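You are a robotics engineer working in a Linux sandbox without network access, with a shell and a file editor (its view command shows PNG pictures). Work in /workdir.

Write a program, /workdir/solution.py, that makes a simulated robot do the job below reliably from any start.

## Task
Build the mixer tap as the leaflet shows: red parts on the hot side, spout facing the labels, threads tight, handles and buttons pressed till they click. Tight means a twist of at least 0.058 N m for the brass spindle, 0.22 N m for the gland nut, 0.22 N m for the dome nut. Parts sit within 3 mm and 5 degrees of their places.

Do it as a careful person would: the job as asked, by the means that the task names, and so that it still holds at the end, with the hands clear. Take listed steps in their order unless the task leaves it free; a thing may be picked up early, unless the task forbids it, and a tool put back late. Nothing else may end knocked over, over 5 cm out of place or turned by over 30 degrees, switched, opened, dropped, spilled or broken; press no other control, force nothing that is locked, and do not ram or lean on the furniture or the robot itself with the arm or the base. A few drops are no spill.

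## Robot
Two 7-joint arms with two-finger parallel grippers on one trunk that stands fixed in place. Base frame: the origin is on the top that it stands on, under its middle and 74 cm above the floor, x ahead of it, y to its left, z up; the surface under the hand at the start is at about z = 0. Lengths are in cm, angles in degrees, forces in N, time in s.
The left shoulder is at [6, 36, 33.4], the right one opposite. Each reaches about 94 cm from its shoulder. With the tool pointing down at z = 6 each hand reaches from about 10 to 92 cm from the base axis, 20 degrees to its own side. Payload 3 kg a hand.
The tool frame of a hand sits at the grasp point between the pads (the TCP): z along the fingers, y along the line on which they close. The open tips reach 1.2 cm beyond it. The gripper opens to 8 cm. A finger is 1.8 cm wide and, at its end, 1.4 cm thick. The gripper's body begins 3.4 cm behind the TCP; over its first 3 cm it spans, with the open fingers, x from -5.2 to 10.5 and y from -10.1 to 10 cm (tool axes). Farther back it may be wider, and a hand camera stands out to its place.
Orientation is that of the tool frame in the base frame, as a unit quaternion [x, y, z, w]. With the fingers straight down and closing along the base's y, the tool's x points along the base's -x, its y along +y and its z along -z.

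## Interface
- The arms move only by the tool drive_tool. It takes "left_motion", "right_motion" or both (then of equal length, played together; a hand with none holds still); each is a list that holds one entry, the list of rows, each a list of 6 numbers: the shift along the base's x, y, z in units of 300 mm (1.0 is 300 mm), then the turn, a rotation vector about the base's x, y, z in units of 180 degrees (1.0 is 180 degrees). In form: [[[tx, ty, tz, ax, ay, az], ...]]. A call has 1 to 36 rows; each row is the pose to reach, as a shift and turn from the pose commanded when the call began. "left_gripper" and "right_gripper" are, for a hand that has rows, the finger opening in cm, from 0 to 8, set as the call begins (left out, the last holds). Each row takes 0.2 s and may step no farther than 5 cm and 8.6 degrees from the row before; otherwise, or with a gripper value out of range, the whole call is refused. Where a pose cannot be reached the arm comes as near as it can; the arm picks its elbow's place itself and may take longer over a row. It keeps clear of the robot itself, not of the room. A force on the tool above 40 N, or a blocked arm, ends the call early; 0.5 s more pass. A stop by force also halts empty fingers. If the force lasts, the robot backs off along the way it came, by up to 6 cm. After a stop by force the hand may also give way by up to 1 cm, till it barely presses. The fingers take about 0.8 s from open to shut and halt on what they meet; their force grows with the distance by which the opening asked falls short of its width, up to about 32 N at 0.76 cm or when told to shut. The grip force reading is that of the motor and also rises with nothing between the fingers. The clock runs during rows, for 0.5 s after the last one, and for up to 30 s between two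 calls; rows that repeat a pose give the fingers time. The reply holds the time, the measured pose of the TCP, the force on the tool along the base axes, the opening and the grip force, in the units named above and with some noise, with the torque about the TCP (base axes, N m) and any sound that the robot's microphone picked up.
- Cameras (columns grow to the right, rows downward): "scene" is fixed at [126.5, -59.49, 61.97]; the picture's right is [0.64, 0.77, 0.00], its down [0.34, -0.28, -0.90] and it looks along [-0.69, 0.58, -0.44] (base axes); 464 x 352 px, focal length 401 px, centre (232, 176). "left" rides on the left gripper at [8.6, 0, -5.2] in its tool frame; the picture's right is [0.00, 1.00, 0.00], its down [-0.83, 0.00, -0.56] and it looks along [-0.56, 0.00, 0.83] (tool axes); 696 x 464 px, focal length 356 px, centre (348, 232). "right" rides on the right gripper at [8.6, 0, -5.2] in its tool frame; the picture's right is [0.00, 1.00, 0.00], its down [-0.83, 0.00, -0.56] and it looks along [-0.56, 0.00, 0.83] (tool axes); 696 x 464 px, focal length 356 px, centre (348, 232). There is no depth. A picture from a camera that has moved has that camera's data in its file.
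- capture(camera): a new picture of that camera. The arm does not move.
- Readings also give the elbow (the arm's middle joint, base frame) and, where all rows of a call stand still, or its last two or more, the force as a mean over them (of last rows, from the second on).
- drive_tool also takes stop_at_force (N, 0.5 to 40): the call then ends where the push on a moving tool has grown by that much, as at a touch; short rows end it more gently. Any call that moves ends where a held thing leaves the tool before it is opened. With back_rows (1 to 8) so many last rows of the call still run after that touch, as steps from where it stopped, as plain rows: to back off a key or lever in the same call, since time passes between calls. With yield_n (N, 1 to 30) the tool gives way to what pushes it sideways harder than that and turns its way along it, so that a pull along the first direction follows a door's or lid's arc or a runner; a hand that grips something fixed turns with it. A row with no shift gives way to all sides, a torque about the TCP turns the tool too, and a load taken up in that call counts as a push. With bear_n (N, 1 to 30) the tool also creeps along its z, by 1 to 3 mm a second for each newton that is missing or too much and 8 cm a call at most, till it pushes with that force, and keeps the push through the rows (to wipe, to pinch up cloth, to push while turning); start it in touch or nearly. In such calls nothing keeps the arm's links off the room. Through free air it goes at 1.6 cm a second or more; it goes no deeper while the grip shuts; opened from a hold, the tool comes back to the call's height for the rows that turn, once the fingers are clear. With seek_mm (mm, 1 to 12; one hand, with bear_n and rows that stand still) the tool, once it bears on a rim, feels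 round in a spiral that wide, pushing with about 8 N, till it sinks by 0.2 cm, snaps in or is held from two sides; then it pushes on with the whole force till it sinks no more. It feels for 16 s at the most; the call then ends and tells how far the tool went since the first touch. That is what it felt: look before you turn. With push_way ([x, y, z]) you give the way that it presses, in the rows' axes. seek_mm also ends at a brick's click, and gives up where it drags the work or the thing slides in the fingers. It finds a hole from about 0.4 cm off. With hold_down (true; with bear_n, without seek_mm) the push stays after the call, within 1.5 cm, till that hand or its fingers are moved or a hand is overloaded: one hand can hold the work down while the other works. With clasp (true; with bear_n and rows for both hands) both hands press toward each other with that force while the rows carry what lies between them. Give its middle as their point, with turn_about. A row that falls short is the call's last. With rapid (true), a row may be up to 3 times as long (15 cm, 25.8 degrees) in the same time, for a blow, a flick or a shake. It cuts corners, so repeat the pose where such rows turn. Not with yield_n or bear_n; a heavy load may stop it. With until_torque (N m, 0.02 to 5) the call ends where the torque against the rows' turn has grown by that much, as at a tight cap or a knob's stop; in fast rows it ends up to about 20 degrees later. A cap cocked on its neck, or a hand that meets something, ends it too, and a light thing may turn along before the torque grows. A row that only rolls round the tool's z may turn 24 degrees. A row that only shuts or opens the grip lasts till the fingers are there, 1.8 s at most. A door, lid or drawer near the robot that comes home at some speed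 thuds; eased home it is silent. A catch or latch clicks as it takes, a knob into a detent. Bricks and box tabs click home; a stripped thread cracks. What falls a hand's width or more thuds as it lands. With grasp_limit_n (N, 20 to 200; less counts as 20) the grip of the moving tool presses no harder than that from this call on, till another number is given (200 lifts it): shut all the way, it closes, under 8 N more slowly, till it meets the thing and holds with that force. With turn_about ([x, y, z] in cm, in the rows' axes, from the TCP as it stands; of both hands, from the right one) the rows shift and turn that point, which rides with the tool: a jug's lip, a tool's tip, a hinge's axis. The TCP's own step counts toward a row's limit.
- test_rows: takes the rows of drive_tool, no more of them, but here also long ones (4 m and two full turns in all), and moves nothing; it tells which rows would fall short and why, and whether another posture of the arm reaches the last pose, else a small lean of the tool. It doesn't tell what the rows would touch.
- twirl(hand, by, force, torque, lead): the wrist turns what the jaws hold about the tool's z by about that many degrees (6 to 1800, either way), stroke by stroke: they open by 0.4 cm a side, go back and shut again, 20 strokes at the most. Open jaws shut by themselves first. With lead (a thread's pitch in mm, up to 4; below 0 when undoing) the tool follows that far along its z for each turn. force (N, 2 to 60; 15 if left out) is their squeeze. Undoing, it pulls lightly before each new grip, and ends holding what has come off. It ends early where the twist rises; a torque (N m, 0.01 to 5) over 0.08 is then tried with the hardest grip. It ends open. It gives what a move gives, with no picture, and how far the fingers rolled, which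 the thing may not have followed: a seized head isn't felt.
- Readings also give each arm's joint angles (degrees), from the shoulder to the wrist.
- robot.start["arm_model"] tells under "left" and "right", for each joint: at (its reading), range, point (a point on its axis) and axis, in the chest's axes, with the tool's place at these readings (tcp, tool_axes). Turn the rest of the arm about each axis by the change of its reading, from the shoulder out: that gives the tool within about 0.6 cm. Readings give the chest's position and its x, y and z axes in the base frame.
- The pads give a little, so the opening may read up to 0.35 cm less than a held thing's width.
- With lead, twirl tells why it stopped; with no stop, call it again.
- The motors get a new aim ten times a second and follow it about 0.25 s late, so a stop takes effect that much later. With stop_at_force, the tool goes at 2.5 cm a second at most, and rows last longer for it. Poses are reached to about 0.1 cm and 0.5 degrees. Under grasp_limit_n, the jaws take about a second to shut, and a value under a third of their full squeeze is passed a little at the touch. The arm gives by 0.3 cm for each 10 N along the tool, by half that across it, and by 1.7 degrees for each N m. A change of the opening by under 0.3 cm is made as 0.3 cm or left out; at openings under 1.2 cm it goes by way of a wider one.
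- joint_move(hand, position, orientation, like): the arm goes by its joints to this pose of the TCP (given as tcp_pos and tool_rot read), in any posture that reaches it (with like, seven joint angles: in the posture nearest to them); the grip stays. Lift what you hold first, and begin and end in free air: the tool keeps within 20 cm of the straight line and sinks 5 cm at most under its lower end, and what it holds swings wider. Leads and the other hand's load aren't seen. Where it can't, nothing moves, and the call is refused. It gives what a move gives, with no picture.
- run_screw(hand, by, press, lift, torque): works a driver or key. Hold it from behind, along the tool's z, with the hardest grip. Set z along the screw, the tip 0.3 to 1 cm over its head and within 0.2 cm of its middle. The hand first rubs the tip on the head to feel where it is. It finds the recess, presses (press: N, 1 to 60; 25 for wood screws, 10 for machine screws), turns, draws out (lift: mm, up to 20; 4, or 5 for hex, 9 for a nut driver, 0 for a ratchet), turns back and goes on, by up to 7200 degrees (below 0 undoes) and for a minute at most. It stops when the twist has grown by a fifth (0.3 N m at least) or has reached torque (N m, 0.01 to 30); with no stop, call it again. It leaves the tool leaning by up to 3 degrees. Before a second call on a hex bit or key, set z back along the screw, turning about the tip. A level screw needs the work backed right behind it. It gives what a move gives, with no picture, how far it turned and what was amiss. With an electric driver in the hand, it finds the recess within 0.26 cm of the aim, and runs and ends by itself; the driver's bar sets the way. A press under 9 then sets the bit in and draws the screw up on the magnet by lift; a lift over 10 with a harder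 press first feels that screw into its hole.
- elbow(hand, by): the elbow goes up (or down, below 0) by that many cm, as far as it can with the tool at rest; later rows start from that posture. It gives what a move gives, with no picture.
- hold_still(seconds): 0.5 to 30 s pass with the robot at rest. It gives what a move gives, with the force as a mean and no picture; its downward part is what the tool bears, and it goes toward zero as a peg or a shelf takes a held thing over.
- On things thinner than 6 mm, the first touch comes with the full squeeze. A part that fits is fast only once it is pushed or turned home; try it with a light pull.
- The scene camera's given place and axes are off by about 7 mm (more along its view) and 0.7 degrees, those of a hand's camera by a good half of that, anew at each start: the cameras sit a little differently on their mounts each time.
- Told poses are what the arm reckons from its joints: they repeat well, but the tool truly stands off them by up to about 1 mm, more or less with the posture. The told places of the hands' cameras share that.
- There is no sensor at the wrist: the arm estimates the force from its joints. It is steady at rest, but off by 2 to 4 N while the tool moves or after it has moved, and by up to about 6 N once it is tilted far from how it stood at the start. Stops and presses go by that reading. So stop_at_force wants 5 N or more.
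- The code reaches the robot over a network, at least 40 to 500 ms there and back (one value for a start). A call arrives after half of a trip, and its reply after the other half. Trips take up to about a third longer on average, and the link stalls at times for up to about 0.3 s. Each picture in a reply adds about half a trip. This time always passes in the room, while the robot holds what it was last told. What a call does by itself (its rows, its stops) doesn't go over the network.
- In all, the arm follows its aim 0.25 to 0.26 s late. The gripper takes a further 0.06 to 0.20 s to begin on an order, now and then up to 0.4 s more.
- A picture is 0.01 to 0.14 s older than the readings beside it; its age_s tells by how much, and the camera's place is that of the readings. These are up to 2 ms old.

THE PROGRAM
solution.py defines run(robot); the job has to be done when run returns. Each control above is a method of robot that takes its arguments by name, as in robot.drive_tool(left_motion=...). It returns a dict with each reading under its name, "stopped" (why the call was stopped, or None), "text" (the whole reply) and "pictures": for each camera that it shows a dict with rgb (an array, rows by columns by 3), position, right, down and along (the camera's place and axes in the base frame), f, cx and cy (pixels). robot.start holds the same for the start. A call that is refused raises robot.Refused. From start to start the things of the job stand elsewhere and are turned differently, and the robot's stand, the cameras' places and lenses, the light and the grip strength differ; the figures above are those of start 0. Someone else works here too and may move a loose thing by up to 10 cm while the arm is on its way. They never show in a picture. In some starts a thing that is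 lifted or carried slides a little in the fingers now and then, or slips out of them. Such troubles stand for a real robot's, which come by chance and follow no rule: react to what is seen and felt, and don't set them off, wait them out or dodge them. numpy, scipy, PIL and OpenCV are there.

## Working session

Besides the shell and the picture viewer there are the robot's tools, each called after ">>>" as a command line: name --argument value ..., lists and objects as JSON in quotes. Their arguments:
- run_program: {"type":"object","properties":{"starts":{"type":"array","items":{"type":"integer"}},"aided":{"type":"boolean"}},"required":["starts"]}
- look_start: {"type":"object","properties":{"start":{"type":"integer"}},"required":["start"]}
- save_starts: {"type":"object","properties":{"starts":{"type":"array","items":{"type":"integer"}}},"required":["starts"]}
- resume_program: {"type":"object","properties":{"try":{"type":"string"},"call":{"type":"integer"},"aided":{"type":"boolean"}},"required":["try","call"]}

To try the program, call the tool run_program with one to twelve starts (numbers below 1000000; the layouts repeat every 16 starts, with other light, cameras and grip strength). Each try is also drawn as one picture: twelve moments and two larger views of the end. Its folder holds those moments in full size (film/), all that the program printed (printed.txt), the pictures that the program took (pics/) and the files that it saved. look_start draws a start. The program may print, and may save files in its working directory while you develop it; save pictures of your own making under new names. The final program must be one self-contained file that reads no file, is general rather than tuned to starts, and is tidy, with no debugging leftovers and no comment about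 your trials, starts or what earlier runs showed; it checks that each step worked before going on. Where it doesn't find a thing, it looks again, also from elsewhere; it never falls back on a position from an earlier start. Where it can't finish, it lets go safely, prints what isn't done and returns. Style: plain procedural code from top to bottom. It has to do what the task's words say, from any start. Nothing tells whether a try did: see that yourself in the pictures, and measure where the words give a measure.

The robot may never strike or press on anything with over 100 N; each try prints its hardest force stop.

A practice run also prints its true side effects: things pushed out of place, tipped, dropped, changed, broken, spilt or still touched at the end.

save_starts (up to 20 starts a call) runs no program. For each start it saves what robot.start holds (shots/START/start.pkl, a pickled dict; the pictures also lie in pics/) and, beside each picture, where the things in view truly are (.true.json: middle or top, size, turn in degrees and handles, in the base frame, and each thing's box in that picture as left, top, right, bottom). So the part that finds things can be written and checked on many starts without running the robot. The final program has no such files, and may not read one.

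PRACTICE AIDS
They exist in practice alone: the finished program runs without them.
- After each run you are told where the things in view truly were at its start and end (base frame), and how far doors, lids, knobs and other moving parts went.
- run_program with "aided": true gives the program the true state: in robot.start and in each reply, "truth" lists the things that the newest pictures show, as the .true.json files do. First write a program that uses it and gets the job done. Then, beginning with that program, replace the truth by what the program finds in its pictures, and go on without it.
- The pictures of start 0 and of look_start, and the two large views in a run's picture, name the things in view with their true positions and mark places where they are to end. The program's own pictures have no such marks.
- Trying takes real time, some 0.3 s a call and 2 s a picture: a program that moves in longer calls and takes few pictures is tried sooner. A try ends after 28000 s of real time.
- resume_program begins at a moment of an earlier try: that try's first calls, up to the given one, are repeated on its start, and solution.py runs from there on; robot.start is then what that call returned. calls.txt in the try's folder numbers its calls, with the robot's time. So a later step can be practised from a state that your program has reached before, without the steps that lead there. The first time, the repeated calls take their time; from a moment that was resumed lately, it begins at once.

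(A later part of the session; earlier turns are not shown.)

View /workdir/runs/036_start208/film.png

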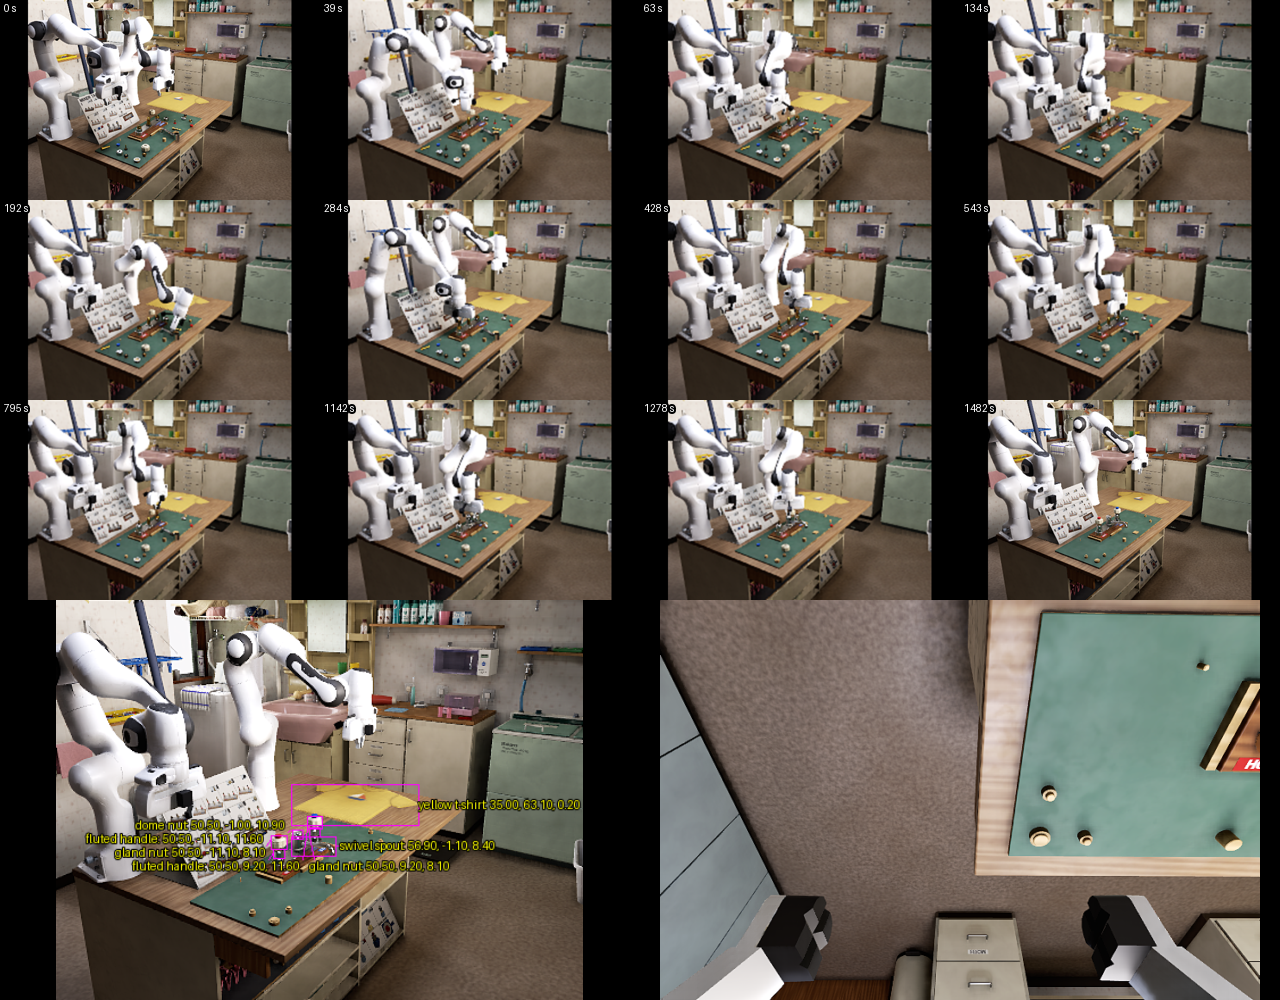

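View /workdir/runs/036_start219/film.png

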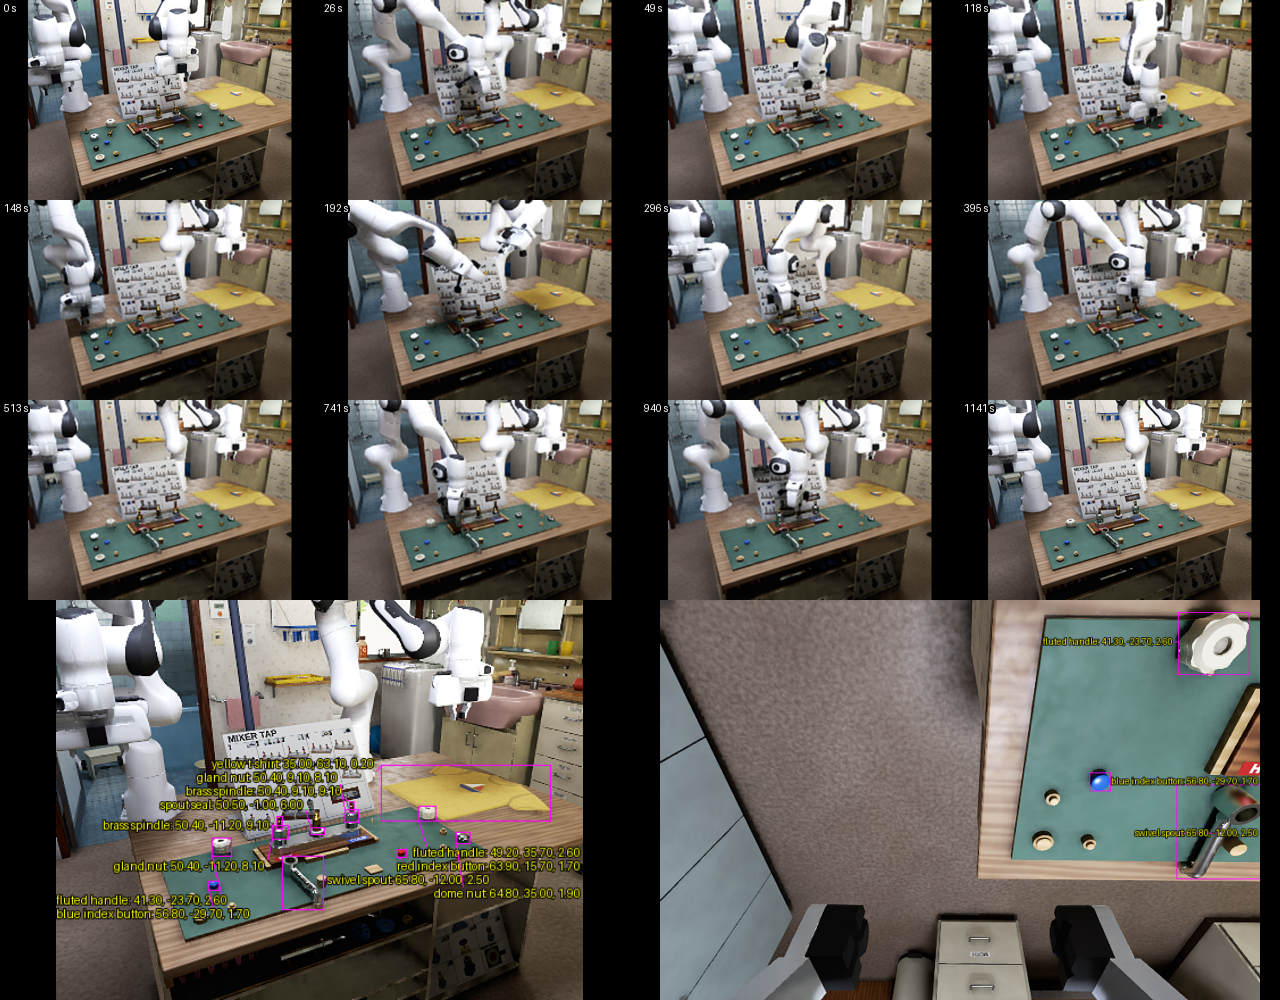

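```bash
cd /workdir; cmp solution.py runs/036_start208/solution.py && echo "solution.py is the tested version"; ls -l --time-style=full-iso solution.py; python - <<'E'
import cv2,glob,numpy as np
tiles=[]
for s in (208,213,209,211,212,216,218,220,221):
    im=cv2.imread(sorted(glob.glob(f'runs/036_start{s}/film/*.png'))[-1])
    h,w=im.shape[:2]
    c=im[int(h*.42):int(h*.80),int(w*.28):int(w*.72)]
    c=cv2.resize(c,(520,340),interpolation=cv2.INTER_CUBIC)
    cv2.putText(c,str(s),(6,26),0,0.9,(0,255,255),2); tiles.append(c)
cv2.imwrite('v/ends_036.png',np.vstack([np.hstack(tiles[i:i+3]) for i in (0,3,6)]))
E
```

```text
solution.py is the tested version
-rw-r--r-- 1 agent agent 77561 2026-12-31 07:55:36.830955963 +0000 solution.py
```

View /workdir/v/ends_036.png

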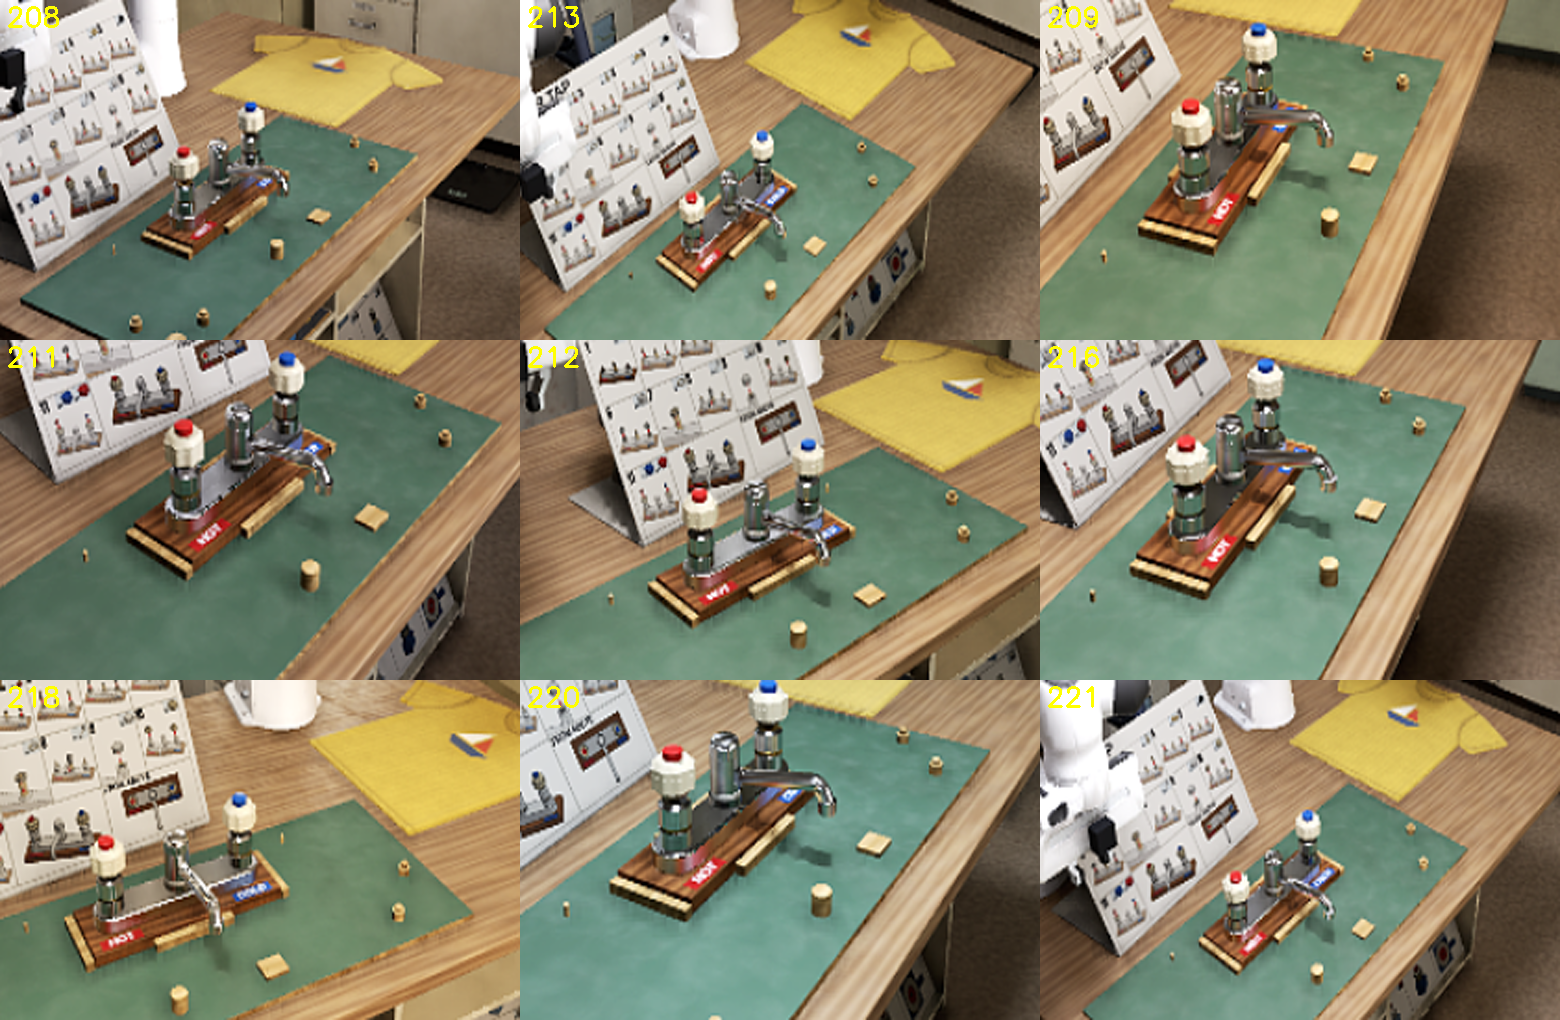

